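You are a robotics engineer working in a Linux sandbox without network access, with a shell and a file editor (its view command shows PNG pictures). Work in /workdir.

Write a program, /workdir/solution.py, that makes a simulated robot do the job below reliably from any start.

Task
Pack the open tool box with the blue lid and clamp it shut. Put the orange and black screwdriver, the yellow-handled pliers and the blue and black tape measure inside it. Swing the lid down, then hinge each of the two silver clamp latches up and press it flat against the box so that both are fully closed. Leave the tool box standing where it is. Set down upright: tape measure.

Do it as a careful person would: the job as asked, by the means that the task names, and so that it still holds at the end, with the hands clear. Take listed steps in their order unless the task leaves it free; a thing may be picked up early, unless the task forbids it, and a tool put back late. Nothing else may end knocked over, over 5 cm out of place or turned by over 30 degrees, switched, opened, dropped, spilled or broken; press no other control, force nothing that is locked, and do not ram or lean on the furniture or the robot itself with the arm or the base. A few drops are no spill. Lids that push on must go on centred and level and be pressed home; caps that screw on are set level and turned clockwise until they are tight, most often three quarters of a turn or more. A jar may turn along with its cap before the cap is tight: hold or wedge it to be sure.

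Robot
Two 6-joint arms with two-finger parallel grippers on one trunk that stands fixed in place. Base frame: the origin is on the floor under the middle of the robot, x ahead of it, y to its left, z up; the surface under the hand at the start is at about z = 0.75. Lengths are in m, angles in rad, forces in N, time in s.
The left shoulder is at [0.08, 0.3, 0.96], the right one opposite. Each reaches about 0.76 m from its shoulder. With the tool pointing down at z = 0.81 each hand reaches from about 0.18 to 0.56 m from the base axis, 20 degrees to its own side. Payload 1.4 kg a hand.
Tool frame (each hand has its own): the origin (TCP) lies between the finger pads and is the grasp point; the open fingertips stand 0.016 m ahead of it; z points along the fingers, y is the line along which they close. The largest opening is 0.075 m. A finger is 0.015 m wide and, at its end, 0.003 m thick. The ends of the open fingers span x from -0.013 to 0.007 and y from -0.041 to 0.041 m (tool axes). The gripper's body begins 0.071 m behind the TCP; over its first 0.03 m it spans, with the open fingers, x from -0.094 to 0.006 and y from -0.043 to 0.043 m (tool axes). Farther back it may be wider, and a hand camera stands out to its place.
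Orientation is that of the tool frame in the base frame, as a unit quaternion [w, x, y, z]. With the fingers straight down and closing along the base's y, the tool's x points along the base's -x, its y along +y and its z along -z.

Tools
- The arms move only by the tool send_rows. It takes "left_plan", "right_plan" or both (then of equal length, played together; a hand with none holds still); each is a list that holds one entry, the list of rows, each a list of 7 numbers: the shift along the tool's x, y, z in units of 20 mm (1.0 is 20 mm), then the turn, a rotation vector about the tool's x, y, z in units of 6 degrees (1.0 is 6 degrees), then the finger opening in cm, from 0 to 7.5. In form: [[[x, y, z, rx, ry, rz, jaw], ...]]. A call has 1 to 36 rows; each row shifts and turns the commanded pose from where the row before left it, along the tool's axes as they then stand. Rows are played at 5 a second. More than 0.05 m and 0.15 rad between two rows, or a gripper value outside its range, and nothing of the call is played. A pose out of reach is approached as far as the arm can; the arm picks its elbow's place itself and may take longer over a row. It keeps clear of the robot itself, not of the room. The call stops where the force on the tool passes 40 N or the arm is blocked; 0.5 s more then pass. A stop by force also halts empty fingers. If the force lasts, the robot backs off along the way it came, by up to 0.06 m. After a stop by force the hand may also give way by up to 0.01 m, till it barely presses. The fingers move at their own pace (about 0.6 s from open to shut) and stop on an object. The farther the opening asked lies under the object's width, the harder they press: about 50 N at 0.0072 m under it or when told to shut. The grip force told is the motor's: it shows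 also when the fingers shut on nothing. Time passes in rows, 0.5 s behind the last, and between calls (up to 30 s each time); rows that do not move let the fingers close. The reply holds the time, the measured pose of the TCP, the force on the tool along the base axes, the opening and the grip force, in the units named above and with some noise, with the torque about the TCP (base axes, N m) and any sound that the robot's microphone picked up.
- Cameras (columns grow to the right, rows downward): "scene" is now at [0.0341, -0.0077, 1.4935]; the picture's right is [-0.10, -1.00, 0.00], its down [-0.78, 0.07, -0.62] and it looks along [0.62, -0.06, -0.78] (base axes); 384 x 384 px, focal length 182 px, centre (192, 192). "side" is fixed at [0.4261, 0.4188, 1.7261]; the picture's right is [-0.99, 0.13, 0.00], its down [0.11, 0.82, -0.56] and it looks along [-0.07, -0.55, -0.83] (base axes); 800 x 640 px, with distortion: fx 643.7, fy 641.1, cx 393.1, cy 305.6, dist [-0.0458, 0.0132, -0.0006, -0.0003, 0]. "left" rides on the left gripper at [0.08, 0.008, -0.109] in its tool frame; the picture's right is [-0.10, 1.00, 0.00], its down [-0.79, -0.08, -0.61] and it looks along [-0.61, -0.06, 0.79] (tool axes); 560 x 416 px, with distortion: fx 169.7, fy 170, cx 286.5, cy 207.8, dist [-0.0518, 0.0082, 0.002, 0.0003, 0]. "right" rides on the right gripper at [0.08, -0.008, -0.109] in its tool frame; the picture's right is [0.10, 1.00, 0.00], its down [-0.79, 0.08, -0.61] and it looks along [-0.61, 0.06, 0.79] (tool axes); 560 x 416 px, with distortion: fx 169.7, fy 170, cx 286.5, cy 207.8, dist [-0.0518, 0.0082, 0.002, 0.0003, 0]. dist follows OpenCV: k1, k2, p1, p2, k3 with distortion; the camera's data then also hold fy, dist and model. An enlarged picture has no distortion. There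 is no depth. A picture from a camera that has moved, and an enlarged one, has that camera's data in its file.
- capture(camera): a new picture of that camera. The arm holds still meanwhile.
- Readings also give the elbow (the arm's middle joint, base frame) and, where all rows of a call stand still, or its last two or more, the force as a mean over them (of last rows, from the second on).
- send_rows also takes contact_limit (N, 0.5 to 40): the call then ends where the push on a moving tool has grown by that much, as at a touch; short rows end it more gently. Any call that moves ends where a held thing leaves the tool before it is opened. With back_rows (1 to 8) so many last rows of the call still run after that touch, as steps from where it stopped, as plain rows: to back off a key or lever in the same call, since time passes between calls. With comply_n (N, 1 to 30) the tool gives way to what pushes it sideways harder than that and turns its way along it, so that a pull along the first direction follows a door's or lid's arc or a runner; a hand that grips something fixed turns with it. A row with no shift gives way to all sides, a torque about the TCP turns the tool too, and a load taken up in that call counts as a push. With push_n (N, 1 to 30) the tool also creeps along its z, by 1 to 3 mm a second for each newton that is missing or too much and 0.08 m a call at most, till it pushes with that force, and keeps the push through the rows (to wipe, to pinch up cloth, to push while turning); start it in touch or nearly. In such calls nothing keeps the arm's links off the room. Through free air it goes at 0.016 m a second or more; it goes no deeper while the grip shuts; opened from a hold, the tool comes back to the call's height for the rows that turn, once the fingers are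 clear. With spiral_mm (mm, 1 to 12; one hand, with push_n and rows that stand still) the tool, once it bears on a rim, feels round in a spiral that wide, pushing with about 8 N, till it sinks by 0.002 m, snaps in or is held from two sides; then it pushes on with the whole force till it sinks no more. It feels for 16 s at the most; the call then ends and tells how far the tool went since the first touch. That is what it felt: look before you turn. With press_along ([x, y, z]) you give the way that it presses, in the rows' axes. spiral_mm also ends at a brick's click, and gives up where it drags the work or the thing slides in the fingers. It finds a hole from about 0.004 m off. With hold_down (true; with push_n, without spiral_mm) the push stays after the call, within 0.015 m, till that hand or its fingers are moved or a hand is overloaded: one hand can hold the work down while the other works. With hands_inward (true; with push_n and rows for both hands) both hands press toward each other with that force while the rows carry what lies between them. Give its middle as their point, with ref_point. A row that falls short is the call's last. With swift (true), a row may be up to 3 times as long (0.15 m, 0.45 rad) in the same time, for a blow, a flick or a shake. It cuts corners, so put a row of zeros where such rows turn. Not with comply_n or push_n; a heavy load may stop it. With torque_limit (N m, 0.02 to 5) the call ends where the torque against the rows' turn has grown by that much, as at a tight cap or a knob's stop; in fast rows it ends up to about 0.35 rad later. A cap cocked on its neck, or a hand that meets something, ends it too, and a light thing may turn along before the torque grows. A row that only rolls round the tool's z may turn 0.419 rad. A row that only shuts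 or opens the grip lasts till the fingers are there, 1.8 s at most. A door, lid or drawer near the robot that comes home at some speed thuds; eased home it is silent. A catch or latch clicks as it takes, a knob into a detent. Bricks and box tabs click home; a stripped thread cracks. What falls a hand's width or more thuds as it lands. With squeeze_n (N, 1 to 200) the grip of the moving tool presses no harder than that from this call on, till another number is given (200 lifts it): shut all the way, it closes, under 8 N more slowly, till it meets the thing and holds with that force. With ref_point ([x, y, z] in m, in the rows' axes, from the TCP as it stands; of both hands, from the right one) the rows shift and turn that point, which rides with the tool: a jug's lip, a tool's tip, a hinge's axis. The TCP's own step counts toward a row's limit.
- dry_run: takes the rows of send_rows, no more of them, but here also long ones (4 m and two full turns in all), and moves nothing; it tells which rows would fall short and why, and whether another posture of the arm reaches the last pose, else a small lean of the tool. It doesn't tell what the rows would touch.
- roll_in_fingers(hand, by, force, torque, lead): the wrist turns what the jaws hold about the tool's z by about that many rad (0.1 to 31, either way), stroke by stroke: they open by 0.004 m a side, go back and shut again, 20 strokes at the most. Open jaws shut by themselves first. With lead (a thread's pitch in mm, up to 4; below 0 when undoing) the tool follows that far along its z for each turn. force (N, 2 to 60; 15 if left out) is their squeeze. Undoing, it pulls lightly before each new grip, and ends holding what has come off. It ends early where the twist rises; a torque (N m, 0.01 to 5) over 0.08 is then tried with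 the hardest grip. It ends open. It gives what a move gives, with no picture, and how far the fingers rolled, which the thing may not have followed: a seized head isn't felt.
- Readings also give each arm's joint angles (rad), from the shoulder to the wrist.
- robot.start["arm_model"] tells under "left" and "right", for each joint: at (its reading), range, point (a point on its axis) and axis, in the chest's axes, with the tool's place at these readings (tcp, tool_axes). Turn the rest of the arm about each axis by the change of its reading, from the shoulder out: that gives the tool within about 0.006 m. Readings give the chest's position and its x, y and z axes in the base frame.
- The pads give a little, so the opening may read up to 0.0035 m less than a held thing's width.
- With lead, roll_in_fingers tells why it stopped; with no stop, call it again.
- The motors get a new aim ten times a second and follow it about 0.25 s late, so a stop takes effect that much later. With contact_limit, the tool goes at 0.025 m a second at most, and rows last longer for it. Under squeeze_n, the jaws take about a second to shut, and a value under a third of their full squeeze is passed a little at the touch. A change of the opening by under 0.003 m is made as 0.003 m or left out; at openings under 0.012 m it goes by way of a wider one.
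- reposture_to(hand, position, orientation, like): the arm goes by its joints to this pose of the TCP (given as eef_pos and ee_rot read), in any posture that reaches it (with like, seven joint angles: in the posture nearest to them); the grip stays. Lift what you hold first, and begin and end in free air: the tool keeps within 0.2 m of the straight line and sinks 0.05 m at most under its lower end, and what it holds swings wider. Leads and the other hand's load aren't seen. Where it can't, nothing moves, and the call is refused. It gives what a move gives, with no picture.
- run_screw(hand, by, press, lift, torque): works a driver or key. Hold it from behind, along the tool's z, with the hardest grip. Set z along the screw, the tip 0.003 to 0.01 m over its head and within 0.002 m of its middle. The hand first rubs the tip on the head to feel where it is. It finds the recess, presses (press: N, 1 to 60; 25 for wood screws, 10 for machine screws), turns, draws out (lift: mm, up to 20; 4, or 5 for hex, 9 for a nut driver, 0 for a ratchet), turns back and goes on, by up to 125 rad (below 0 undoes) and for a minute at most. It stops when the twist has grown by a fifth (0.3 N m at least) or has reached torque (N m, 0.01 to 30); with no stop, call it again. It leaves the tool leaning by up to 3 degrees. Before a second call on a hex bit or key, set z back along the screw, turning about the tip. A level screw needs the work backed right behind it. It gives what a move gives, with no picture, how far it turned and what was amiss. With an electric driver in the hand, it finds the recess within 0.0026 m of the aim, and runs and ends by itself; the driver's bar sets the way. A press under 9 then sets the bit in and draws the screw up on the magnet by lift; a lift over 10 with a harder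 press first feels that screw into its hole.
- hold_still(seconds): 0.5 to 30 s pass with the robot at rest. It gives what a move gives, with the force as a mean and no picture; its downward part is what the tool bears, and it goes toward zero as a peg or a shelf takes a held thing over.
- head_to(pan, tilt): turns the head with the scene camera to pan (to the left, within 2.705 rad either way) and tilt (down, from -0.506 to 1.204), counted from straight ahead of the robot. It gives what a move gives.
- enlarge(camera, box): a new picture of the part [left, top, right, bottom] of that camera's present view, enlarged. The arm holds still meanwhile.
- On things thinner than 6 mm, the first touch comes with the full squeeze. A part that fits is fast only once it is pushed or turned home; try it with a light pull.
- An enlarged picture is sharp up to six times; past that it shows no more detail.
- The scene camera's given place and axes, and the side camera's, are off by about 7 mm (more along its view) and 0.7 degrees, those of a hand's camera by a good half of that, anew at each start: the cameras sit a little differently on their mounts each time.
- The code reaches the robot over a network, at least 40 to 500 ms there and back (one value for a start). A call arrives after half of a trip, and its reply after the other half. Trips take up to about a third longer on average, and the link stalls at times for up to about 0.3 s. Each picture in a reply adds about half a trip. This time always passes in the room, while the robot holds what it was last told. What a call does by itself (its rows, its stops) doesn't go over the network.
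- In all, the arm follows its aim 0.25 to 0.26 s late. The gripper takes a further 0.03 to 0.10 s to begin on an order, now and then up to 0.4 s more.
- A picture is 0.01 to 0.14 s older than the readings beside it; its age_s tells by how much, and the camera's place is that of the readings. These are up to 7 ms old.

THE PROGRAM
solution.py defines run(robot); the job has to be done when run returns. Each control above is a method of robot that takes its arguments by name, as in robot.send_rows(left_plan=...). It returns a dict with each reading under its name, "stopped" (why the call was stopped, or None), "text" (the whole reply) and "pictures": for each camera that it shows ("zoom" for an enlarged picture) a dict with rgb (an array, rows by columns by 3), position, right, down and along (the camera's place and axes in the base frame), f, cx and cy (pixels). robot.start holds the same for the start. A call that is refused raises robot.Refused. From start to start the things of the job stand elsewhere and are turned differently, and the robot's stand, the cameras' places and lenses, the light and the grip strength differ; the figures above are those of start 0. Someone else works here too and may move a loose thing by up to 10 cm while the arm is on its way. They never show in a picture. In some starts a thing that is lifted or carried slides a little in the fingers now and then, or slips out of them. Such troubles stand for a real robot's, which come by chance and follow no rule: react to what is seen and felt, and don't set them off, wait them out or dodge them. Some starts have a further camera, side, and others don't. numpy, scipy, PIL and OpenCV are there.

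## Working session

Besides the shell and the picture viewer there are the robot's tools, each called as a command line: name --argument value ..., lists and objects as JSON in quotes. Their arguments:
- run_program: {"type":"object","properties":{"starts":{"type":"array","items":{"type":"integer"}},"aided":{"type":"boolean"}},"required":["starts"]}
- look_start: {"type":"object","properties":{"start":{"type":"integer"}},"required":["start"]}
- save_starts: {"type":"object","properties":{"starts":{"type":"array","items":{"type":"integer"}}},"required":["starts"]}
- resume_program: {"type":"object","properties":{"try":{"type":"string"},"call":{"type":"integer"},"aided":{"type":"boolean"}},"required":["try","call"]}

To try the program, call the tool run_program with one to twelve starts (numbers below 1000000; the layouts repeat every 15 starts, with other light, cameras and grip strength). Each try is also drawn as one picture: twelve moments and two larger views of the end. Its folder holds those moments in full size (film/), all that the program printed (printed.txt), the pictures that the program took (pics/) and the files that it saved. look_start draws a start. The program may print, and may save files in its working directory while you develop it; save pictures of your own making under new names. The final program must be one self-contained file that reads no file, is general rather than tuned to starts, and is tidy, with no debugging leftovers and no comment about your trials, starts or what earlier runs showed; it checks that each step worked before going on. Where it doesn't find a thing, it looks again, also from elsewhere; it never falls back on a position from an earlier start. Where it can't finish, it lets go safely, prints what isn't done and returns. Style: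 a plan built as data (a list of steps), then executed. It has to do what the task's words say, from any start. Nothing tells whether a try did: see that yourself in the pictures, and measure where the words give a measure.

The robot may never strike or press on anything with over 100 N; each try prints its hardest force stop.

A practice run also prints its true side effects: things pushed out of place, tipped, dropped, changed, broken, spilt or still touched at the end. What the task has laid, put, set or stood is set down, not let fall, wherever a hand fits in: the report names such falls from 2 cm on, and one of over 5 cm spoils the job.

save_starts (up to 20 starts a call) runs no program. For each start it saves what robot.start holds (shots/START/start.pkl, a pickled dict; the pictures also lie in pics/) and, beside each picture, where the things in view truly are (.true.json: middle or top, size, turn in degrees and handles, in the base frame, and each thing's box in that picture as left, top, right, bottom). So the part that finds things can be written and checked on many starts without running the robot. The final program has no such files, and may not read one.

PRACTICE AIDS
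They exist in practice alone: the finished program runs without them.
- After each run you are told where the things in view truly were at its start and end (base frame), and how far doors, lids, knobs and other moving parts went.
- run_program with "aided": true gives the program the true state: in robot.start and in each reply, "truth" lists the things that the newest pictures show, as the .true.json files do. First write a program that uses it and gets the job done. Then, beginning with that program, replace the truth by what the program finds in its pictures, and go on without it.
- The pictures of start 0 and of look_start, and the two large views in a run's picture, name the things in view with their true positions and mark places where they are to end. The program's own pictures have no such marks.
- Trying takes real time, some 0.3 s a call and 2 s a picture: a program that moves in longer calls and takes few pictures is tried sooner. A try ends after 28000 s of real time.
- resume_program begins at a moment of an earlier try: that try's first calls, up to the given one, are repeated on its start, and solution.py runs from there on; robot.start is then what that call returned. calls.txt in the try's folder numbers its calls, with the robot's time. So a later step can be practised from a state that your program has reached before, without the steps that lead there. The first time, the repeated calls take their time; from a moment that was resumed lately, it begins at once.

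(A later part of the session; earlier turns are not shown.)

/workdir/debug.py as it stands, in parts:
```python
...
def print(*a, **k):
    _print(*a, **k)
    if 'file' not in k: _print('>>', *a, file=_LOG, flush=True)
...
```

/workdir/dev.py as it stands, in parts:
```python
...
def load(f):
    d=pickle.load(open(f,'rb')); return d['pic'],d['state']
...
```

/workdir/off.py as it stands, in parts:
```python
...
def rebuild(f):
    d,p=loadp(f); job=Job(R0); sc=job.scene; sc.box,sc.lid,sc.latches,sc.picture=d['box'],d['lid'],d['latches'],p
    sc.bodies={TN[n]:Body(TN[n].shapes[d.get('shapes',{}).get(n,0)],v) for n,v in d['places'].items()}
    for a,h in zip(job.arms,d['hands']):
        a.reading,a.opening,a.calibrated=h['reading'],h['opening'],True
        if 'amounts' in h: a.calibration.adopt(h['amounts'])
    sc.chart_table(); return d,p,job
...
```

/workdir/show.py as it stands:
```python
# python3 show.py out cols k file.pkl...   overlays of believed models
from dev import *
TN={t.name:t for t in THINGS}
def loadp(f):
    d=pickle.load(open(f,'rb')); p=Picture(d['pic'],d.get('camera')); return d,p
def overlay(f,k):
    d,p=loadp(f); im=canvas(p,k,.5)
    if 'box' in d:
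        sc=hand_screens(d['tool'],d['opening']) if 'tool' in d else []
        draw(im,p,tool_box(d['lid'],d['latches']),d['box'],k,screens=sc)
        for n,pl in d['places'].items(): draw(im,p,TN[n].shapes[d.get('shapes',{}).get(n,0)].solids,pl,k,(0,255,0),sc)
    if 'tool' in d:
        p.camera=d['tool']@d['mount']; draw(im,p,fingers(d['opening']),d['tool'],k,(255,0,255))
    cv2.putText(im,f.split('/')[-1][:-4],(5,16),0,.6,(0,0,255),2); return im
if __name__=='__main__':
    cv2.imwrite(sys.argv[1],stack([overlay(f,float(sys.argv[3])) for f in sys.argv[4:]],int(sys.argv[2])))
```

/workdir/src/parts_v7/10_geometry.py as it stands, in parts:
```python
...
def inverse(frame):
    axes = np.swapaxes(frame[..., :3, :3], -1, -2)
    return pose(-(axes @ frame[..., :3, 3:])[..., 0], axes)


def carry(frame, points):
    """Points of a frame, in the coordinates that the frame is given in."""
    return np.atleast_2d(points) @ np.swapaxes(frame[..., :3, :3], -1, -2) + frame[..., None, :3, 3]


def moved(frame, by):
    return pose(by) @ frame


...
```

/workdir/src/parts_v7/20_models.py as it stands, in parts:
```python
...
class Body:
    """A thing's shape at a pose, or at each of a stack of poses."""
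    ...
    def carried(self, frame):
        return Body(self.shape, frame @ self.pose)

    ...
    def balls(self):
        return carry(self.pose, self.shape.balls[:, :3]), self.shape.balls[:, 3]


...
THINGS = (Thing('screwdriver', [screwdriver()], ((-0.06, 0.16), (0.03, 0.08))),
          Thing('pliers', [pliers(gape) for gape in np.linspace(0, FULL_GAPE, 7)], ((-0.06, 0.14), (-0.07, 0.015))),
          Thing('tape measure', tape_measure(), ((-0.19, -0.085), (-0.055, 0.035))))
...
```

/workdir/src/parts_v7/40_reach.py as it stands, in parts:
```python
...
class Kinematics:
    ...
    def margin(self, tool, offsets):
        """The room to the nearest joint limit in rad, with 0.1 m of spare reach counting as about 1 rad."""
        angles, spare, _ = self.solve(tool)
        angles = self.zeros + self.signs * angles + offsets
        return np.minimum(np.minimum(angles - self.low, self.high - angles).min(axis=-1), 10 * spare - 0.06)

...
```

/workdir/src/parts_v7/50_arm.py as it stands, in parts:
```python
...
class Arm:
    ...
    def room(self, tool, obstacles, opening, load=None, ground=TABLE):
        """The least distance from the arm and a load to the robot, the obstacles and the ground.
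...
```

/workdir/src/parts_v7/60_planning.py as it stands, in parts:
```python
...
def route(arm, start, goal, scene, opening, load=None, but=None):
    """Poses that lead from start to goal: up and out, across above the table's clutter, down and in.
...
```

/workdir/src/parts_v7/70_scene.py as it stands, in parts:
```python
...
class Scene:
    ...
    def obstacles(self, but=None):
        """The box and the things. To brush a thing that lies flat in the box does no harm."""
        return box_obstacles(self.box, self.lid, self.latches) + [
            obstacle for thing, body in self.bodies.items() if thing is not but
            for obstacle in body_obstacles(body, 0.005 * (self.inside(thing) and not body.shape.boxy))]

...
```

```bash
cd /workdir && cat t36.py; cat t46.py; cat off.py; cat t.py; cat debug.py
```

```text
# planning for a lying tape at random places
from t import *
rs=np.random.default_rng(int(sys.argv[1])); th=THINGS[2]
for k in range(int(sys.argv[2])):
    r=rs.choice(['028_start30','028_start66','028_start16','025_start14','025_start5']); job=rebuild(before(r,'tape'))[2]; sc=job.scene
    while True:
        ins=k%2; u,v=(rs.uniform(-.16,-.05),rs.uniform(-.06,.06)) if ins else (rs.uniform(-.31,-.22),rs.uniform(-.12,.1))
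        b=Body(th.shapes[rs.integers(1,3)],sc.box@shift(u,v,WALL*ins)@turn(Z,rs.uniform(-3.2,3.2)))
        if clearance(*b.balls(),sc.obstacles(th))>-.002: break
    sc.bodies[th]=b; print('--',r,rel(sc.box,b.pose),flush=True)
    for n in range(4):
        b=sc.bodies[th]; t0=time.time()
        try: T=plan_packing(job.arms,th,sc,[],[],False)
        except Trouble as e: print('   ',e); break
        print('    sh%d g%d %s r %.2f c %.2f z %s rest %s %.0fs'%(th.shapes.index(b.shape),b.shape.grips.index(T.grip),T.arm.side[0],T.rating,T.cost,T.grasp[:3,2].round(2),rel(sc.box,T.release@T.load.pose),time.time()-t0),flush=True)
        sc.bodies[th]=Body(T.load.shape,sc.resting(T.release@T.load.pose))
        if sc.stowed(th): break
import re,glob,numpy as np
from collections import Counter
rows=[]
for f in sorted(glob.glob('runs/0[23]*/log.txt')):
    if f<'runs/024': continue
    L=open(f).read().split('\n'); last=''
    for i,l in enumerate(L):
        k=re.search(r'TRUE.*tape (\[.*?\] y\S+ t\S+)',l)
        if k: last=re.sub(' +',' ',k[1])
        m=re.search(r'PLAN tape measure grip (\d) (\w+) rating (\S+) z \[(.*?)\] y \[(.*?)\] rest \[(.*?)\] y(\S+)',l)
        if not m or 't9' in last or 't8' in last: continue
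        y=np.array(m[5].split(),float); z=np.array(m[4].split(),float)
        j=i+1; g=''; tr=''
        while j<len(L) and '=====' not in L[j]:
            k=re.search(r'grip 0 (12|200) -> (\S+)',L[j])
            if k: g+=' '+k[2][3:]
            if L[j].startswith('>>'): tr=L[j].split(': ')[-1][:30]
            j+=1
        rows.append((m[1],abs(round(np.degrees(np.arcsin(y[2])))),f[5:-8],m[2][0],m[3],round(np.degrees(np.arcsin(z[0]))),g,last,tr))
for r in sorted(rows):
    if r[0]=='1' or r[-1] and 'lost' not in r[-1] or '231' not in r[-2]: print(*r)
print(Counter((r[0],r[1]) for r in rows))
# offline harness: rebuild scene/arms from a *_scene.pkl
exec(open('/workdir/show.py').read().split("if __name__")[0].replace("# python3","#"))
for f in('50_arm','60_planning','70_scene','80_job'): exec(open('/workdir/parts/%s.py'%f).read())
class R0: start=start(0)
def tbox(d):
    lid=d['truth'][('tool box lid','centre')]; ax=np.array(lid['axis']); yaw=np.arctan2(-ax[1],-ax[0])
    return pose([*lid['pivot'][:2],TABLE])@turn(Z,yaw)@shift(y=-.102)
def rebuild(f):
    d,p=loadp(f); job=Job(R0); sc=job.scene; sc.box,sc.lid,sc.latches,sc.picture=d['box'],d['lid'],d['latches'],p
    sc.bodies={TN[n]:Body(TN[n].shapes[d.get('shapes',{}).get(n,0)],v) for n,v in d['places'].items()}
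    for a,h in zip(job.arms,d['hands']):
        a.reading,a.opening,a.calibrated=h['reading'],h['opening'],True
        if 'amounts' in h: a.calibration.adopt(h['amounts'])
    sc.chart_table(); return d,p,job
def rel(B,T): l=inverse(B)@T; return '%s y%.0f'%((l[:3,3]*1e3).round().astype(int),heading(l)/DEG)
# python3 t.py run[:thing] ...   offline planner test from the saved scene before that thing's step
from off import *
import re
def before(r,what='pliers'):
    L=open('runs/%s/log.txt'%r).read(); return 'runs/%s/'%r+re.findall(r'(\d+_scene.pkl)',L[:L.index('===== put the '+what)])[-1]
def trial(job,th,tag=''):
    sc,arms=job.scene,job.arms; B=sc.box
    for n in range(3):
        b=sc.bodies[th]; t0=time.time()
        try: T=plan_packing(arms,th,sc,[t for t in THINGS if t is not th and not sc.inside(t)],[],n==0)
        except Trouble as e: print(tag,e); break
        a=T.arm; G=b.pose@T.grip.spot@T.grasp; obs=sc.obstacles(th)
        o='%s %s g%d %s r %.2f c %.2f z %s rest %s %.0fs'%(tag,th.name[:4],b.shape.grips.index(T.grip),a.side[0],T.rating,T.cost,T.grasp[:3,2].round(2),rel(B,T.release@T.load.pose),time.time()-t0)
        try:
            path=route(a,moved(G,.04*Z),moved(T.release,.04*Z),sc,T.grip.width,T.load,th); m=carry(inverse(B),T.load.carried(path).balls()[0].mean(1)); k=(m[:,0]-.4*m[:,2]).argmin()
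            rm=1e3*a.room(path,obs,T.grip.width,T.load); o+=" | m%.2f r%.0f@%d (%.0f..%.0f) step %.0f far %s"%(a.margin(path).min(),rm.min(),rm.argmin(),rm[0],rm[-1],1e3*np.linalg.norm(np.diff(path[:,:3,3],axis=0),axis=1).max(),(m[k]*1e3).round().astype(int))
        except Trouble as e: o+=' | FAIL'
        print(o,flush=True); sc.bodies[th]=Body(T.load.shape,sc.resting(T.release@T.load.pose))
        if sc.inside(th): break
if __name__=='__main__':
  for arg in sys.argv[1:]:
    r,w=(arg.split(':')+['pliers'])[:2]
    trial(rebuild(before(r,w))[2],[t for t in THINGS if t.name.startswith(w)][0],r[4:])


# ======================= development only =======================
import pickle as _pk, sys as _sys, time as _time
np.set_printoptions(precision=4, suppress=True, linewidth=200)
_D = dict(n=0, truth={}, clock=0)
def _mm(a, b):
    s, r = difference(a, b); return 'mm %s deg %s' % ((s * 1e3).round(1), (r / DEG).round(1))
def _truth(name, key='centre'):
    return _D['truth'].get((name, key))
def _tbox():
    t = _truth('tool box', 'top')
    lid = _truth('tool box lid')
    if lid is None: return None
    ax = np.array(lid['axis']); yaw = np.arctan2(-ax[1], -ax[0])
    return pose([*lid['pivot'][:2], TABLE]) @ turn(Z, yaw) @ shift(y=-.102)
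def _state():
    o = []
    B = _tbox()
    if B is None: return ''
    o.append('box %s %.0f' % (B[:2, 3].round(3), heading(B) / DEG))
    for n in ('tool box lid', 'left tool box latch', 'right tool box latch'):
        if _truth(n): o.append('%.1f' % _truth(n)['now'])
    for n in ('cross screwdriver', 'pliers', 'tape measure'):
        t = _truth(n)
        if t: o.append('%s %s y%.0f t%.0f' % (n[:4], (carry(inverse(B), t['centre'])[0] * 1e3).round().astype(int), wrap(t['yaw'] * DEG - heading(B)) / DEG, t['tilt']))
    return ' | '.join(o)
class _Proxy:
    def __init__(s, r): s.r, s.start, s.Refused = r, r.start, r.Refused; s.note(r.start)
    def note(s, rep):
        _D['clock'] = rep.get('clock', _D['clock'])
        tr = rep.get('truth') or []
        for t in (tr['things'] if isinstance(tr, dict) else tr):
            _D['truth'][t['name'], 'top' if 'top' in t else 'centre'] = t
    def __getattr__(s, name):
        def call(**k):
            rep = getattr(s.r, name)(**k); s.note(rep); _D['calls'] = _D.get('calls', 0) + 1
            if name == 'capture' or name == 'enlarge' and k['box'][2] - k['box'][0] > 70: _D['pic'] = next(iter(rep['pictures'].values()))
            if name == 'capture' and k['camera'] == 'scene': _D['whole'] = Picture(_D['pic'])
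            if name == 'send_rows':
                odd = [l for l in rep['text'].splitlines() if not l.startswith(('left_', 'right_', 'clock', 'chest', 'head'))]
                odd = [l for l in odd if l.strip() and 'rows played' not in l and 'stops so far' not in l]
                if odd and any(w in ' '.join(odd) for w in ('heard', 'reach', 'stop', 'short', 'clear', 'itself')): _log('TEXT', ' / '.join(l for l in odd if 'joints allow' not in l)[:200])
            return rep
        return call
def _wrap(cls, name, after=None, before=None):
    old = getattr(cls, name) if isinstance(cls, type) else cls[name]
    def new(*a, **k):
        if before: before(*a, **k)
        r = old(*a, **k)
        if after: after(r, *a, **k)
        return r
    if isinstance(cls, type): setattr(cls, name, new)
    else: cls[name] = new
def _keep(tag, **k):
    _D['n'] += 1; name = '%03d_%s.pkl' % (_D['n'], tag)
    _pk.dump(dict(pic=_D['pic'], truth=dict(_D['truth']), **k), open(name, 'wb')); return name
_LOG = open('log.txt', 'w')
def _log(*a): print('[%d %.0fs]' % (_D.get('calls', 0), _D['clock']), *a, file=_LOG, flush=True)
_print = print
def print(*a, **k):
    _print(*a, **k)
    if 'file' not in k: _print('>>', *a, file=_LOG, flush=True)
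def _S(job): return dict(box=job.scene.box, lid=job.scene.lid, latches=dict(job.scene.latches), places={t.name: b.pose for t, b in job.scene.bodies.items()}, shapes={t.name: t.shapes.index(b.shape) for t, b in job.scene.bodies.items()})
def _A(arm): return dict(side=arm.side, tool=arm.pose, reading=arm.reading, opening=arm.opening, mount=arm.calibration.mount, amounts=arm.calibration.amounts, load=arm.load and (_D['thing'].name, _D['thing'].shapes.index(arm.load.shape), arm.load.pose))
def _fit_done(r, *a, **k): _D['fit'] = r
_wrap(globals(), 'best_fit', _fit_done)
_wrap(globals(), 'best_of', lambda r, *a, **k: _D.update(best=r))
_wrap(Fit, '__init__', lambda r, fit, *a, **k: _D.update(last=fit))
def _inhand(arm):
    if not arm.load: return ''
    th, T = _D['thing'], _D['T']; t = _truth({'screwdriver': 'cross screwdriver'}.get(th.name, th.name))
    if not t: return ''
    exp = _tbox() @ inverse(_D['job'].scene.box) @ arm.pose @ arm.load.pose; mid = {'screwdriver': (.056, 0, .0155), 'pliers': (0, 0, .008), 'tape measure': (0, 0, .033)}[th.name]
    return 'INHAND off %s tilt %.0f vs %.0f yaw %.0f vs %.0f' % (((carry(inverse(exp), t['centre'])[0] - mid) * 1e3).round(), t['tilt'], np.arccos(exp[2, 2].clip(-1, 1)) / DEG, t['yaw'], heading(exp) / DEG)
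def _sight(pic, arm, solids, frame, screens=()):
    f = _D['last']
    _log(_keep('sight', camera=pic.camera, **_A(arm), **_S(_D['job'])), arm.side, 'sup %.2f n %d' % (f.support, f.count), 'err', (arm.error[0] * 1e3).round(1), (arm.error[1] / DEG).round(1), _inhand(arm))
def _presight(arm, *a, **k): _D['was'] = arm.pose
_wrap(Arm, 'sight', _sight)
def _learnt(r, arm, *a):
    f, n, c = _D['fit'], _D['last'], arm.calibration
    _log(_keep('learn', camera=arm.pose @ c.mount, **_A(arm), **_S(_D['job'])), arm.side, r, 'sup %.2f n %d fing %.2f n %d' % (f.support, f.count, n.support, n.count), 'chg', _mm(_D['was'], arm.pose), 'base', (c.base * 1e3).round(), 'off', (c.offsets / DEG).round(1), 'mnt', ((c.mount - arm.mount)[:3, 3] * 1e3).round(1))
_wrap(Arm, 'learn', _learnt, _presight)
def _rel(p): l = inverse(_D['job'].scene.box) @ p; return '%s y%.0f' % ((l[:3, 3] * 1e3).round().astype(int), heading(l) / DEG)
def _found(r, scene, thing, picture, screens):
    f = _D['best']; _log('  find', thing.name, r, f and 'sup %.2f n %d' % (f.support, f.count), r and (thing.shapes.index(scene.bodies[thing].shape), _rel(scene.bodies[thing].pose)))
_wrap(Scene, 'find', _found)
def _followed(r, scene, thing, picture, screens):
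    f = _D['best']; _log('  follow', r, 'sup %.2f n %d' % (f.support, f.count), thing.shapes.index(scene.bodies[thing].shape), _rel(f.pose))
_wrap(Scene, 'follow', _followed)
_wrap(Scene, 'look', lambda r, scene, screens: _log(_keep('scene', camera=scene.picture.camera, hands=[_A(a) for a in _D['job'].arms], **_S(_D['job'])), 'box', scene.box[:2, 3].round(3), '%.1f lid %.0f latches %.1f %.1f' % (heading(scene.box) / DEG, scene.lid / DEG, scene.latches[-1] / DEG, scene.latches[1] / DEG), '\n      TRUE', _state()))
def _settled(r, arm, goal, *a, **k): _log('  settle', _mm(goal, arm.pose), 'lag', (arm.lag[0] * 1e3).round())
#_wrap(Arm, 'settle', _settled)
def _lowered(r, arm, goal, **k): _log('  lowered', _mm(goal, arm.pose), 'aim-read', ((arm.aim - arm.reading)[:3, 3] * 1e3).round(), 'F', arm.force, 'fz', _D['fz'][-11:])
_wrap(Arm, 'lower', _lowered, lambda *a, **k: _D.update(fz=[]))
_wrap(Arm, 'take', lambda r, arm, rep: _D.setdefault('fz', []).append(round(arm.force[2])))
_wrap(Arm, 'grip', lambda r, arm, opening, force=200, rows=3: _log('  grip', opening, force, '-> %.4f' % arm.opening))
def _planned(T, arms, thing, scene, *a): body = scene.bodies[thing]; _D.update(T=T, thing=thing); _log('PLAN', thing.name, 'grip', body.shape.grips.index(T.grip), T.arm.side, 'rating %.2f' % T.rating, 'z', T.grasp[:3, 2].round(2), 'y', T.grasp[:3, 1].round(2), 'rest', _rel(T.release @ T.load.pose))
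_wrap(globals(), 'plan_packing', _planned)
def _swept(r, arms, poses, choices, bounds, obstacles, opening):
    l = inverse(_D['job'].scene.box) @ r[1]; _log('SWEEP', r[0].side, 'rating %.2f' % r[0].rating(r[1], obstacles, opening).min(), 'z', l[0][:3, 2].round(2), l[-1][:3, 2].round(2), 'x', l[-1][:3, 0].round(2))
_wrap(globals(), 'plan_sweep', _swept)
def _plan(plan, job):
    for st in plan:
        def act(st=st, f=st.action): _log('=====', st.title); f()
        st.action = act
_wrap(globals(), 'build_plan', _plan)
def _played(r, arm, aims, **k):
    if _D.get('lid') and _tbox() is not None:
        l = inverse(_D['job'].scene.box) @ arm.pose; g = inverse(_D['job'].scene.box) @ arm.calibration.true(arm.aim)
        _log('   at', (l[:3, 3] * 1e3).round(), 'aim-read', (difference(arm.reading, arm.aim)[0] @ _tbox()[:3, :3] * 1e3).round(), (difference(arm.reading, arm.aim)[1] @ _tbox()[:3, :3] / DEG).round(), 'F', (arm.force @ _tbox()[:3, :3]).round(), _state()[:38])
_wrap(Arm, 'play', _played)
_wrap(Job, 'shut_lid', lambda *a: _D.update(lid=0), lambda *a: _D.update(lid=1))
def _init(r, job, robot): _D['job'] = job
_wrap(Job, '__init__', _init)
_run = run
def run(robot):
    _run(_Proxy(robot)); _log('END', _state())
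```

```bash
cd /workdir && cat lg.sh; ls runs | tail -8; sed -n '/TOPPLED/,$p' runs/036_start2/log.txt | cut -c1-200 | head -120
```

```text
#!/bin/bash
# lg.sh run [width] [from-regex] : log without calibration noise
awk -v pat="===== ${3:-put the screw}" '$0~pat{p=1} p' runs/$1/log.txt | grep -v "grip 0.075\|find .* True" | cut -c1-${2:-200}
035_start123
035_start134
035_start145
035_start156
036_start0
036_start1
036_start2
036_start3
[79 196s] TOPPLED box [ 0.587 -0.092] -45 | 105.0 | 90.0 | 90.0 | cros [-230 -200   15] y-90 t0 | plie [-238  200    8] y-90 t1 | tape [-54  -5  20] y-94 t90
[81 204s]   grip 0.075 200 -> 0.0747
[82 204s] 027_scene.pkl box [ 0.595 -0.086] -45.2 lid 105 latches 90.0 90.0 
      TRUE box [ 0.587 -0.092] -45 | 105.0 | 90.0 | 90.0 | cros [-230 -200   15] y-90 t0 | plie [-238  200    8] y-90 t1 | tape [-54  -5  20] y-94 t90
[82 204s]   find screwdriver True sup 0.89 n 81 (0, '[-231 -153    0] y-91')
[82 204s]   find pliers True sup 0.95 n 78 (0, '[-231  195    0] y-89')
[82 204s]   find tape measure True sup 0.71 n 92 (1, '[-54  -5   4] y-92')
[82 204s] ===== put the tape measure in the box
[82 204s] PLAN tape measure grip 1 right rating 0.37 z [-0.46 -0.15 -0.88] y [-0.   -0.98  0.17] rest [  44 -314    0] y-165
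[84 238s] 028_sight.pkl right sup 0.81 n 96 err [ 1.3 -2.  -2.2] [-0.   0.1 -0.3] 
[84 238s]   follow True sup 0.00 n 0 1 [-54  -5   4] y-92
[87 240s] 029_sight.pkl right sup 0.77 n 56 err [ 1.5 -2.1 -2.6] [-0.  -0.  -0.3] 
[87 240s]   follow True sup 0.00 n 0 1 [-54  -5   4] y-92
[97 251s]   grip 0 12 -> 0.0692
[98 253s]   grip 0 200 -> 0.0685
[100 254s] 030_sight.pkl right sup 0.73 n 52 err [-0.8 -1.2 -1. ] [ 0.   0.  -0.1] INHAND off [ -1.   1. -32.] tilt 91 vs 11 yaw -138 vs -137
[102 262s] 031_sight.pkl right sup 0.93 n 14 err [ 0.2  0.2 -3. ] [-0.3 -0.1 -0. ] INHAND off [ 14. -49. -28.] tilt 84 vs 2 yaw 150 vs 156
[106 265s] 032_sight.pkl right sup 0.95 n 20 err [-1.   2.3 -1.5] [-0.2 -0.1  0.3] INHAND off [ 13. -44. -31.] tilt 85 vs 0 yaw 148 vs 155
[114 271s]   lowered mm [ 7.8 -0.7 15.1] deg [-0.1 -1.9  0. ] aim-read [-9.  1. -9.] F [-0.9 -0.4  3.1] fz [0, -4, 0, 1, 4, 6, 8, 3]
[115 273s]   grip 0.075 200 -> 0.0750
[118 280s]   grip 0.075 200 -> 0.0750
[119 280s] 033_scene.pkl box [ 0.57 -0.12] -40.7 lid 105 latches 90.0 90.0 
      TRUE box [ 0.563 -0.126] -41 | 105.0 | 90.0 | 90.0 | cros [-248 -140   15] y-94 t0 | plie [-225  259    8] y-94 t1 | tape [  26 -270   16] y-168 t90
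[119 280s]   find screwdriver True sup 0.90 n 81 (0, '[-246  -92    0] y-95')
[119 280s]   find pliers True sup 0.97 n 78 (0, '[-218  254    0] y-93')
[119 280s]   find tape measure True sup 0.84 n 126 (1, '[  29 -273    0] y-169')
[119 280s] ===== put the tape measure in the box
[119 280s] PLAN tape measure grip 0 right rating 1.39 z [-0.71 -0.01 -0.71] y [ 0.    1.   -0.01] rest [-137    3    4] y71
[121 297s] 034_sight.pkl right sup 0.80 n 65 err [1.  1.1 2.4] [-0.  -0.3  0.1] 
[121 297s]   follow True sup 0.85 n 266 1 [  25 -273    1] y-169
[125 301s] 035_sight.pkl right sup 0.80 n 56 err [1.3 0.  1.7] [-0.1 -0.3  0.1] 
[125 301s]   follow True sup 0.79 n 273 1 [  25 -273   -2] y-174
[132 309s] TEXT stopped in row 1 (right hand): the force on the tool passed its limit at 44 N (the readings are from after the stop); the commanded pose is now the measured one
>> While trying to put the tape measure in the box: the right arm stopped: stopped in row 1 (right hand): the force on the tool passed its limit at 44 N (the readings are from after the stop); the com
[134 317s]   grip 0.075 200 -> 0.0750
[135 317s] 036_scene.pkl box [ 0.57 -0.12] -40.7 lid 105 latches 90.0 90.0 
      TRUE box [ 0.563 -0.126] -41 | 105.0 | 90.0 | 90.0 | cros [-248 -140   15] y-94 t0 | plie [-225  259    8] y-94 t1 | tape [  39 -261   16] y-174 t90
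[135 317s]   find screwdriver True sup 0.90 n 81 (0, '[-246  -92    0] y-95')
[135 317s]   find pliers True sup 0.97 n 78 (0, '[-218  254    0] y-93')
[135 317s]   find tape measure True sup 0.83 n 126 (1, '[  43 -263   -2] y-174')
[135 317s] ===== put the tape measure in the box
[135 317s] PLAN tape measure grip 0 right rating 1.38 z [-0.69 -0.01 -0.73] y [ 0.    1.   -0.02] rest [-138    4    4] y71
[137 333s] 037_sight.pkl right sup 0.80 n 61 err [ 1.1 -0.5  2. ] [ 0.1 -0.2 -0.1] 
[137 333s]   follow True sup 0.81 n 277 1 [  38 -263    1] y-174
[141 336s] 038_sight.pkl right sup 0.80 n 56 err [1.6 0.3 2.1] [ 0.  -0.2 -0. ] 
[141 336s]   follow True sup 0.78 n 267 1 [  38 -263   -3] y-179
[148 344s] TEXT stopped in row 1 (right hand): the force on the tool passed its limit at 41 N (the readings are from after the stop); the commanded pose is now the measured one
>> While trying to put the tape measure in the box: the right arm stopped: stopped in row 1 (right hand): the force on the tool passed its limit at 41 N (the readings are from after the stop); the com
[150 352s]   grip 0.075 200 -> 0.0750
[151 352s] 039_scene.pkl box [ 0.57 -0.12] -40.7 lid 105 latches 90.0 90.0 
      TRUE box [ 0.563 -0.126] -41 | 105.0 | 90.0 | 90.0 | cros [-248 -140   15] y-94 t0 | plie [-225  259    8] y-94 t1 | tape [  49 -255   16] y-179 t90
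[151 352s]   find screwdriver True sup 0.89 n 81 (0, '[-246  -92    0] y-95')
[151 352s]   find pliers True sup 0.97 n 78 (0, '[-218  254    0] y-93')
[151 352s]   find tape measure True sup 0.79 n 126 (1, '[  53 -257   -3] y180')
[151 352s] ===== put the tape measure in the box
[151 352s] PLAN tape measure grip 0 right rating 1.27 z [-0.72  0.01 -0.69] y [-0.   -1.   -0.01] rest [-146   19    4] y70
[153 368s] 040_sight.pkl right sup 0.95 n 66 err [ 1.7 -1.1 -0.3] [-0.1 -0.  -0.2] 
[153 368s]   follow True sup 0.67 n 233 1 [  48 -261    5] y-176
[157 372s] 041_sight.pkl right sup 0.89 n 44 err [ 1.6  0.4 -0.3] [-0.1 -0.1 -0.1] 
[157 372s]   follow True sup 0.70 n 205 1 [  47 -261    5] y-176
[164 381s]   grip 0 12 -> 0.0720
[165 382s]   grip 0 200 -> 0.0715
[167 384s] 042_sight.pkl right sup 0.92 n 26 err [ 2.2 -0.2 -2.7] [-0.1  0.  -0.2] INHAND off [ 1.  5. -5.] tilt 88 vs 88 yaw 140 vs 143
[169 392s] 043_sight.pkl right sup 0.84 n 88 err [-0.5 -0.5 -4. ] [-0.1 -0.1 -0.1] INHAND off [ 1.  4. -4.] tilt 20 vs 18 yaw 31 vs 32
[174 397s] 044_sight.pkl right sup 0.72 n 109 err [-2.5 -0.3 -2.8] [-0.1 -0.1  0. ] INHAND off [ 2.  6. -7.] tilt 4 vs 1 yaw 29 vs 30
[181 403s]   lowered mm [1.3 1.  7.7] deg [ 0.7 -0.  -0.1] aim-read [ 4. -2.  7.] F [-7.2 -0.5 -1.3] fz [0, -1, -3, 0, 0, 1, -1]
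[182 404s]   grip 0.075 200 -> 0.0750
[185 414s]   grip 0.075 200 -> 0.0750
[186 414s] 045_scene.pkl box [ 0.57 -0.12] -40.7 lid 105 latches 90.0 90.0 
      TRUE box [ 0.563 -0.126] -41 | 105.0 | 90.0 | 90.0 | cros [-248 -140   15] y-94 t0 | plie [-225  259    8] y-94 t1 | tape [-148   24   37] y70 t1
[186 414s]   find screwdriver True sup 0.90 n 81 (0, '[-246  -92    0] y-95')
[186 414s]   find pliers True sup 0.96 n 78 (0, '[-218  254    0] y-93')
[186 414s]   find tape measure True sup 0.39 n 72 (0, '[-146   24    4] y75')
>> RESULT True 90 -> 1 [(1, True), (4, True)]
[186 414s] END box [ 0.563 -0.126] -41 | 105.0 | 90.0 | 90.0 | cros [-248 -140   15] y-94 t0 | plie [-225  259    8] y-94 t1 | tape [-148   24   37] y70 t1
```

```bash
cd /workdir && python3 t46.py | cut -c1-150; grep -n "PLAN\|grip 0 \|TRUE\|>>" runs/036_start3/log.txt | cut -c1-220 | head -50
```

```text
0 1 027_start15 r 1.39 -5  321 317 [-100 -17 37] y-162 t1 
0 1 035_start123 l 0.92 -21  322 320 [-132 -19 37] y-155 t1 
0 3 025_start14 l 1.18 -22  320 316 [-271 -5 33] y-95 t1 
0 9 027_start35 r 0.98 -20  328 322 [-257 -28 33] y-89 t1 
0 13 026_start13 l 1.33 -22  322 318 [-248 0 33] y-93 t1 
0 19 035_start112 l 1.31 -23  409 325 [-234 -40 33] y-98 t1 
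0 20 025_start13 l 0.48 -24  386 316 [-222 2 33] y-96 t1 
0 20 025_start13 l 1.06 -18  318 [-231 0 33] y-90 t1 the held thing left the tool; 
0 20 025_start14 l 0.87 -23  406 316 000 [-231 1 33] y-90 t1 the held thing left the tool; 
0 20 025_start21 r 1.16 1  [-231 -1 33] y-90 t1 the hand does not find the tap
0 20 026_start13 l 1.11 -17  410 316 316 [-231 0 33] y-90 t1 something is in the way of the
0 20 035_start156 r 0.91 -1  402 331 [-228 -1 33] y-89 t1 
0 20 036_start1 l 0.93 -20  411 316 [-230 9 33] y-90 t1 >> RESULT True 1 -> 1 [(4, Tru
1 10 035_start123 l 1.25 -25  346 322 000 [-108 -32 37] y-144 t1 the left hand lost what it hel
1 27 036_start3 l 1.35 -27  125 000 [-221 7 33] y-91 t1 the fingers missed the tape me
1 28 036_start3 l 0.93 -27  163 000 [-216 31 33] y-90 t1 the fingers missed the tape me
1 28 036_start3 l 0.94 -28  148 000 [-216 27 33] y-90 t1 the fingers missed the tape me
1 28 036_start3 r 0.68 -35  000 000 [-216 34 33] y-90 t1 >> RESULT True 1 -> 1 [(0, np.
1 28 036_start3 r 0.83 -31  000 000 [-216 13 33] y-90 t1 the fingers missed the tape me
Counter({('0', 20): 38, ('1', 28): 4, ('0', 1): 2, ('0', 19): 2, ('0', 3): 1, ('0', 13): 1, ('0', 9): 1, ('1', 10): 1, ('1', 27): 1})
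5:      TRUE box [ 0.622 -0.056] -45 | 105.0 | 90.0 | 90.0 | cros [-230 -200   15] y-90 t0 | plie [-237  199    8] y-90 t1 | tape [-231    0   33] y-90 t1
7:      TRUE box [ 0.622 -0.056] -45 | 105.0 | 90.0 | 90.0 | cros [-230 -200   15] y-90 t0 | plie [-237  199    8] y-90 t1 | tape [-231    0   33] y-90 t1
12:      TRUE box [ 0.622 -0.056] -45 | 105.0 | 90.0 | 90.0 | cros [-230 -200   15] y-90 t0 | plie [-237  199    8] y-90 t1 | tape [-231    0   33] y-90 t1
26:      TRUE box [ 0.622 -0.056] -45 | 105.0 | 90.0 | 90.0 | cros [-230 -200   15] y-90 t0 | plie [-237  199    8] y-90 t1 | tape [-231    0   33] y-90 t1
31:      TRUE box [ 0.622 -0.056] -45 | 105.0 | 90.0 | 90.0 | cros [-230 -200   15] y-90 t0 | plie [-237  199    8] y-90 t1 | tape [-231    0   33] y-90 t1
45:      TRUE box [ 0.622 -0.056] -45 | 105.0 | 90.0 | 90.0 | cros [-230 -200   15] y-90 t0 | plie [-237  199    8] y-90 t1 | tape [-231    0   33] y-90 t1
50:      TRUE box [ 0.622 -0.056] -45 | 105.0 | 90.0 | 90.0 | cros [-230 -200   15] y-90 t0 | plie [-237  199    8] y-90 t1 | tape [-231    0   33] y-90 t1
58:[56 187s]   grip 0 12 -> 0.0000
59:[57 188s]   grip 0 200 -> 0.0000
60:>> topple: the fingers missed the tape measure
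63:      TRUE box [ 0.622 -0.056] -45 | 105.0 | 90.0 | 90.0 | cros [-230 -200   15] y-90 t0 | plie [-237  199    8] y-90 t1 | tape [-221    7   33] y-91 t1
68:[61 198s] PLAN tape measure grip 1 left rating 1.35 z [-0.46  0.4  -0.79] y [-0.   -0.89 -0.45] rest [-121  -13    4] y180
73:[73 233s]   grip 0 12 -> 0.0125
74:[74 235s]   grip 0 200 -> 0.0000
75:>> While trying to put the tape measure in the box: the fingers missed the tape measure.
78:      TRUE box [ 0.626 -0.059] -45 | 105.0 | 90.0 | 90.0 | cros [-235 -201   15] y-90 t0 | plie [-242  198    8] y-90 t1 | tape [-216   13   33] y-90 t1
83:[78 243s] PLAN tape measure grip 1 right rating 0.83 z [-0.52  0.4  -0.75] y [-0.   -0.88 -0.47] rest [-116  -13    4] y-111
88:[91 282s]   grip 0 12 -> 0.0000
89:[92 283s]   grip 0 200 -> 0.0000
90:>> While trying to put the tape measure in the box: the fingers missed the tape measure.
93:      TRUE box [ 0.626 -0.059] -45 | 105.0 | 90.0 | 90.0 | cros [-235 -201   15] y-90 t0 | plie [-242  198    8] y-90 t1 | tape [-216   27   33] y-90 t1
98:[96 294s] PLAN tape measure grip 1 left rating 0.94 z [-0.47  0.41 -0.78] y [-0.   -0.88 -0.47] rest [-121  -12    4] y-179
103:[109 329s]   grip 0 12 -> 0.0148
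104:[110 330s]   grip 0 200 -> 0.0000
105:>> While trying to put the tape measure in the box: the fingers missed the tape measure.
108:      TRUE box [ 0.629 -0.062] -45 | 105.0 | 90.0 | 90.0 | cros [-239 -201   15] y-90 t0 | plie [-246  198    8] y-90 t1 | tape [-216   31   33] y-90 t1
113:[114 339s] PLAN tape measure grip 1 left rating 0.93 z [-0.46  0.42 -0.78] y [-0.   -0.88 -0.47] rest [-124  -14    4] y-178
118:[127 374s]   grip 0 12 -> 0.0163
119:[128 375s]   grip 0 200 -> 0.0000
120:>> While trying to put the tape measure in the box: the fingers missed the tape measure.
123:      TRUE box [ 0.634 -0.065] -45 | 105.0 | 90.0 | 90.0 | cros [-245 -202   15] y-90 t0 | plie [-252  197    8] y-90 t1 | tape [-216   34   33] y-90 t1
128:[132 384s] PLAN tape measure grip 1 right rating 0.68 z [-0.57  0.39 -0.73] y [-0.   -0.88 -0.47] rest [-113   -8    4] y-112
133:[149 441s]   grip 0 12 -> 0.0000
134:[150 442s]   grip 0 200 -> 0.0000
135:>> While trying to put the tape measure in the box: the fingers missed the tape measure.
138:      TRUE box [ 0.634 -0.065] -45 | 105.0 | 90.0 | 90.0 | cros [-245 -202   15] y-90 t0 | plie [-252  197    8] y-90 t1 | tape [-218   50   33] y-92 t1
142:>> RESULT True 1 -> 1 [(0, np.False_), (4, False)]
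```

```bash
cd /workdir && grep -h -o "tape \[[^]]*\] y[-0-9]* t[0-9]*" runs/0[123]*/log.txt | tr -s ' ' | sort | uniq -c | awk '{gsub(/[\[\]]/," "); print}' | awk '$3<-200' | sort -k3 -n | cut -c1-60
```

```text
      1 tape  -367 -39 33  y-99 t1
      1 tape  -271 -5 33  y-95 t1
      1 tape  -257 -28 33  y-89 t1
      1 tape  -248 0 33  y-93 t1
      1 tape  -234 -40 33  y-98 t1
      2 tape  -232 0 33  y-90 t1
     22 tape  -231 -1 33  y-90 t1
    136 tape  -231 1 33  y-90 t1
    585 tape  -231 0 33  y-90 t1
      1 tape  -230 9 33  y-90 t1
      2 tape  -228 -1 33  y-89 t1
      1 tape  -222 2 33  y-96 t1
      1 tape  -221 7 33  y-91 t1
      2 tape  -218 50 33  y-92 t1
      1 tape  -216 13 33  y-90 t1
      1 tape  -216 27 33  y-90 t1
      1 tape  -216 31 33  y-90 t1
      1 tape  -216 34 33  y-90 t1
```

```bash
cd /workdir && ls runs/036_start2 runs/036_start2/film | tr '\n' ' '; python3 show.py v.png 2 1.3 runs/036_start2/029_sight.pkl runs/036_start2/030_sight.pkl runs/036_start2/031_sight.pkl runs/036_start2/032_sight.pkl; sed -n 95,108p runs/036_start2/calls.txt | cut -c1-200
```

```text
runs/036_start2: 001_scene.pkl 002_scene.pkl 003_scene.pkl 004_learn.pkl 005_learn.pkl 006_learn.pkl 007_learn.pkl 008_learn.pkl 009_learn.pkl 010_learn.pkl 011_scene.pkl 012_scene.pkl 013_learn.pkl 014_learn.pkl 015_learn.pkl 016_learn.pkl 017_learn.pkl 018_learn.pkl 019_learn.pkl 020_scene.pkl 021_scene.pkl 022_sight.pkl 023_sight.pkl 024_sight.pkl 025_sight.pkl 026_sight.pkl 027_scene.pkl 028_sight.pkl 029_sight.pkl 030_sight.pkl 031_sight.pkl 032_sight.pkl 033_scene.pkl 034_sight.pkl 035_sight.pkl 036_scene.pkl 037_sight.pkl 038_sight.pkl 039_scene.pkl 040_sight.pkl 041_sight.pkl 042_sight.pkl 043_sight.pkl 044_sight.pkl 045_scene.pkl calls.txt film film.png log.txt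 pics printed.txt solution.py  runs/036_start2/film: 00_0s.png 01_14s.png 02_39s.png 03_61s.png 04_82s.png 05_108s.png 06_135s.png 07_192s.png 08_251s.png 09_297s.png 10_370s.png 11_414s.png 95 248.4 s send_rows
96 249.2 s send_rows
97 251.4 s send_rows
98 252.6 s send_rows
99 254.4 s send_rows
100 254.5 s capture
101 261.6 s send_rows
102 261.8 s capture
103 263.0 s send_rows
104 263.8 s send_rows
105 264.6 s send_rows
106 264.7 s capture
107 265.8 s send_rows
108 266.6 s send_rows
```

View /workdir/v.png

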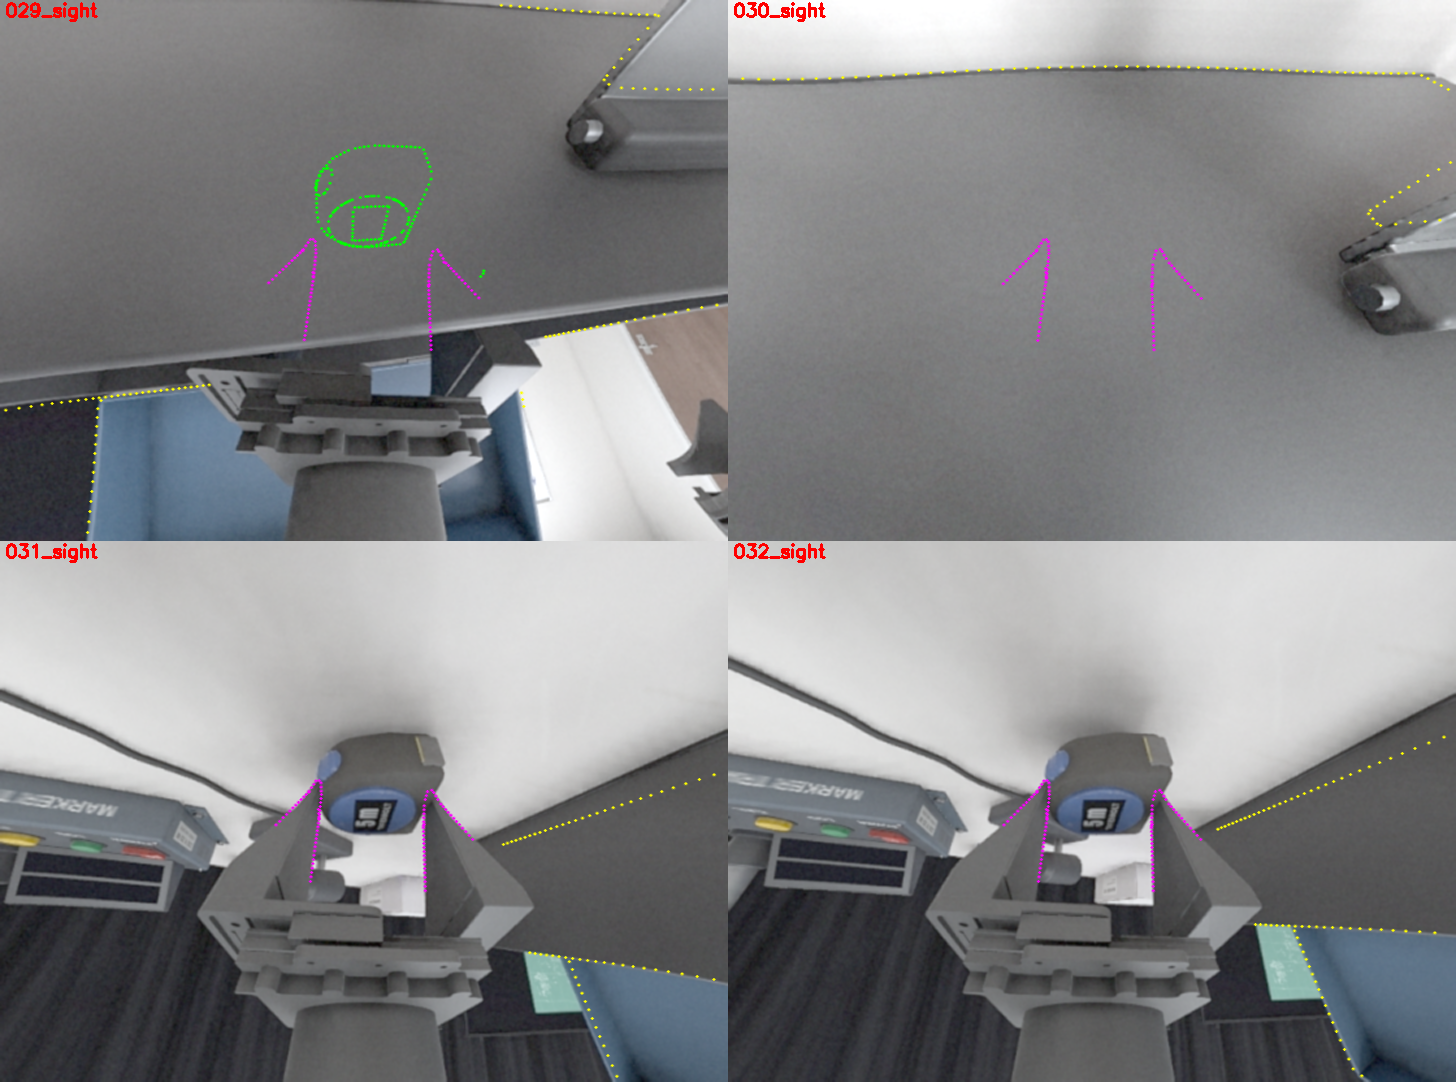

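```bash
cd /workdir && export OMP_NUM_THREADS=1 OPENBLAS_NUM_THREADS=1 && cat > t47.py <<'EOF'
from t import *
d,p,job=rebuild('runs/036_start2/027_scene.pkl'); sc=job.scene; th=THINGS[2]
h=loadp('runs/036_start2/030_sight.pkl')[0]; g=loadp('runs/036_start2/031_sight.pkl')[0]; g2=loadp('runs/036_start2/032_sight.pkl')[0]
a=job.arms[1]; load=Body(th.shapes[h['load'][1]],h['load'][2]); del sc.bodies[th]
for k in range(3):
    path=route(a,h['tool'],g2['tool'],sc,.066,load)
    rm=a.room(path,sc.obstacles(),.066,load)
    print('room',(rm*1e3).round().astype(int)); print('marg',a.margin(path).round(2))
    print((carry(inverse(sc.box),load.carried(path).balls()[0].mean(1))*1e3).round().astype(int).T)
up=moved(h['tool'],np.arange(0,.12,.02)[:,None]*Z); print(a.margin(up),a.room(up,sc.obstacles(),.066,load))
EOF
python3 t47.py
```

```text
room [23 32 37 38 35 35 34 34 35 35 36 37 36 36 39 46 56 68 68 69 74 73 69 58 44]
marg [0.6  0.56 0.63 0.7  0.75 0.75 0.77 0.84 0.93 1.03 1.07 1.08 1.09 1.11 1.12 1.06 1.   0.94 0.88 0.83 0.78 0.74 0.7  0.68 0.64]
[[ -57  -51  -43  -35  -29  -20  -18  -18  -17  -17  -16  -15  -12   -9   -6   -2    3    8   13   18   24   29   35   38   41]
 [ -16  -15  -15  -18  -21  -25  -36  -47  -61  -76  -92 -109 -126 -143 -160 -177 -194 -210 -225 -241 -256 -270 -285 -297 -312]
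 [  65   84   99  116  134  150  164  174  181  182  182  181  179  175  169  162  153  143  132  120  108   96   83   70   56]]
room [22 33 36 34 32 33 34 34 34 36 36 33 33 35 41 50 62 68 70 75 81 77 72 59 44]
marg [0.62 0.6  0.67 0.72 0.74 0.75 0.75 0.87 0.93 0.96 0.98 1.   1.03 1.04 1.07 1.09 1.04 0.99 0.94 0.89 0.85 0.8  0.75 0.69 0.64]
[[ -54  -53  -50  -47  -40  -34  -29  -26  -20  -14   -9   -5   -1    2    5    7   10   12   13   15   16   22   30   33   41]
 [ -16  -17  -20  -21  -25  -32  -43  -59  -77  -93 -110 -126 -142 -158 -173 -188 -203 -218 -233 -248 -262 -273 -287 -301 -312]
 [  63   83  100  119  138  155  168  177  180  182  181  178  174  168  162  154  146  138  129  121  112   99   86   72   56]]
room [22 33 35 34 32 35 34 32 33 34 35 33 33 37 43 51 60 67 63 63 67 73 62 51 44]
marg [0.61 0.5  0.44 0.39 0.33 0.31 0.39 0.52 0.64 0.77 0.81 0.85 0.89 0.93 0.98 1.03 1.07 0.99 0.93 0.86 0.81 0.76 0.71 0.68 0.64]
[[ -54  -53  -51  -50  -47  -42  -40  -37  -35  -30  -25  -21  -16  -10   -5    1    6   11   17   22   28   31   34   37   41]
 [ -17  -17  -20  -21  -24  -29  -40  -56  -69  -86 -102 -119 -136 -153 -169 -184 -199 -213 -226 -239 -252 -266 -281 -294 -312]
 [  62   82   99  118  135  152  164  170  176  178  180  180  178  175  169  162  152  141  129  116  101   87   76   64   56]]
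[0.6398 0.608  0.5676 0.5188 0.4619 0.3972] [0.0011 0.0137 0.0261 0.0372 0.0429 0.0439]
```

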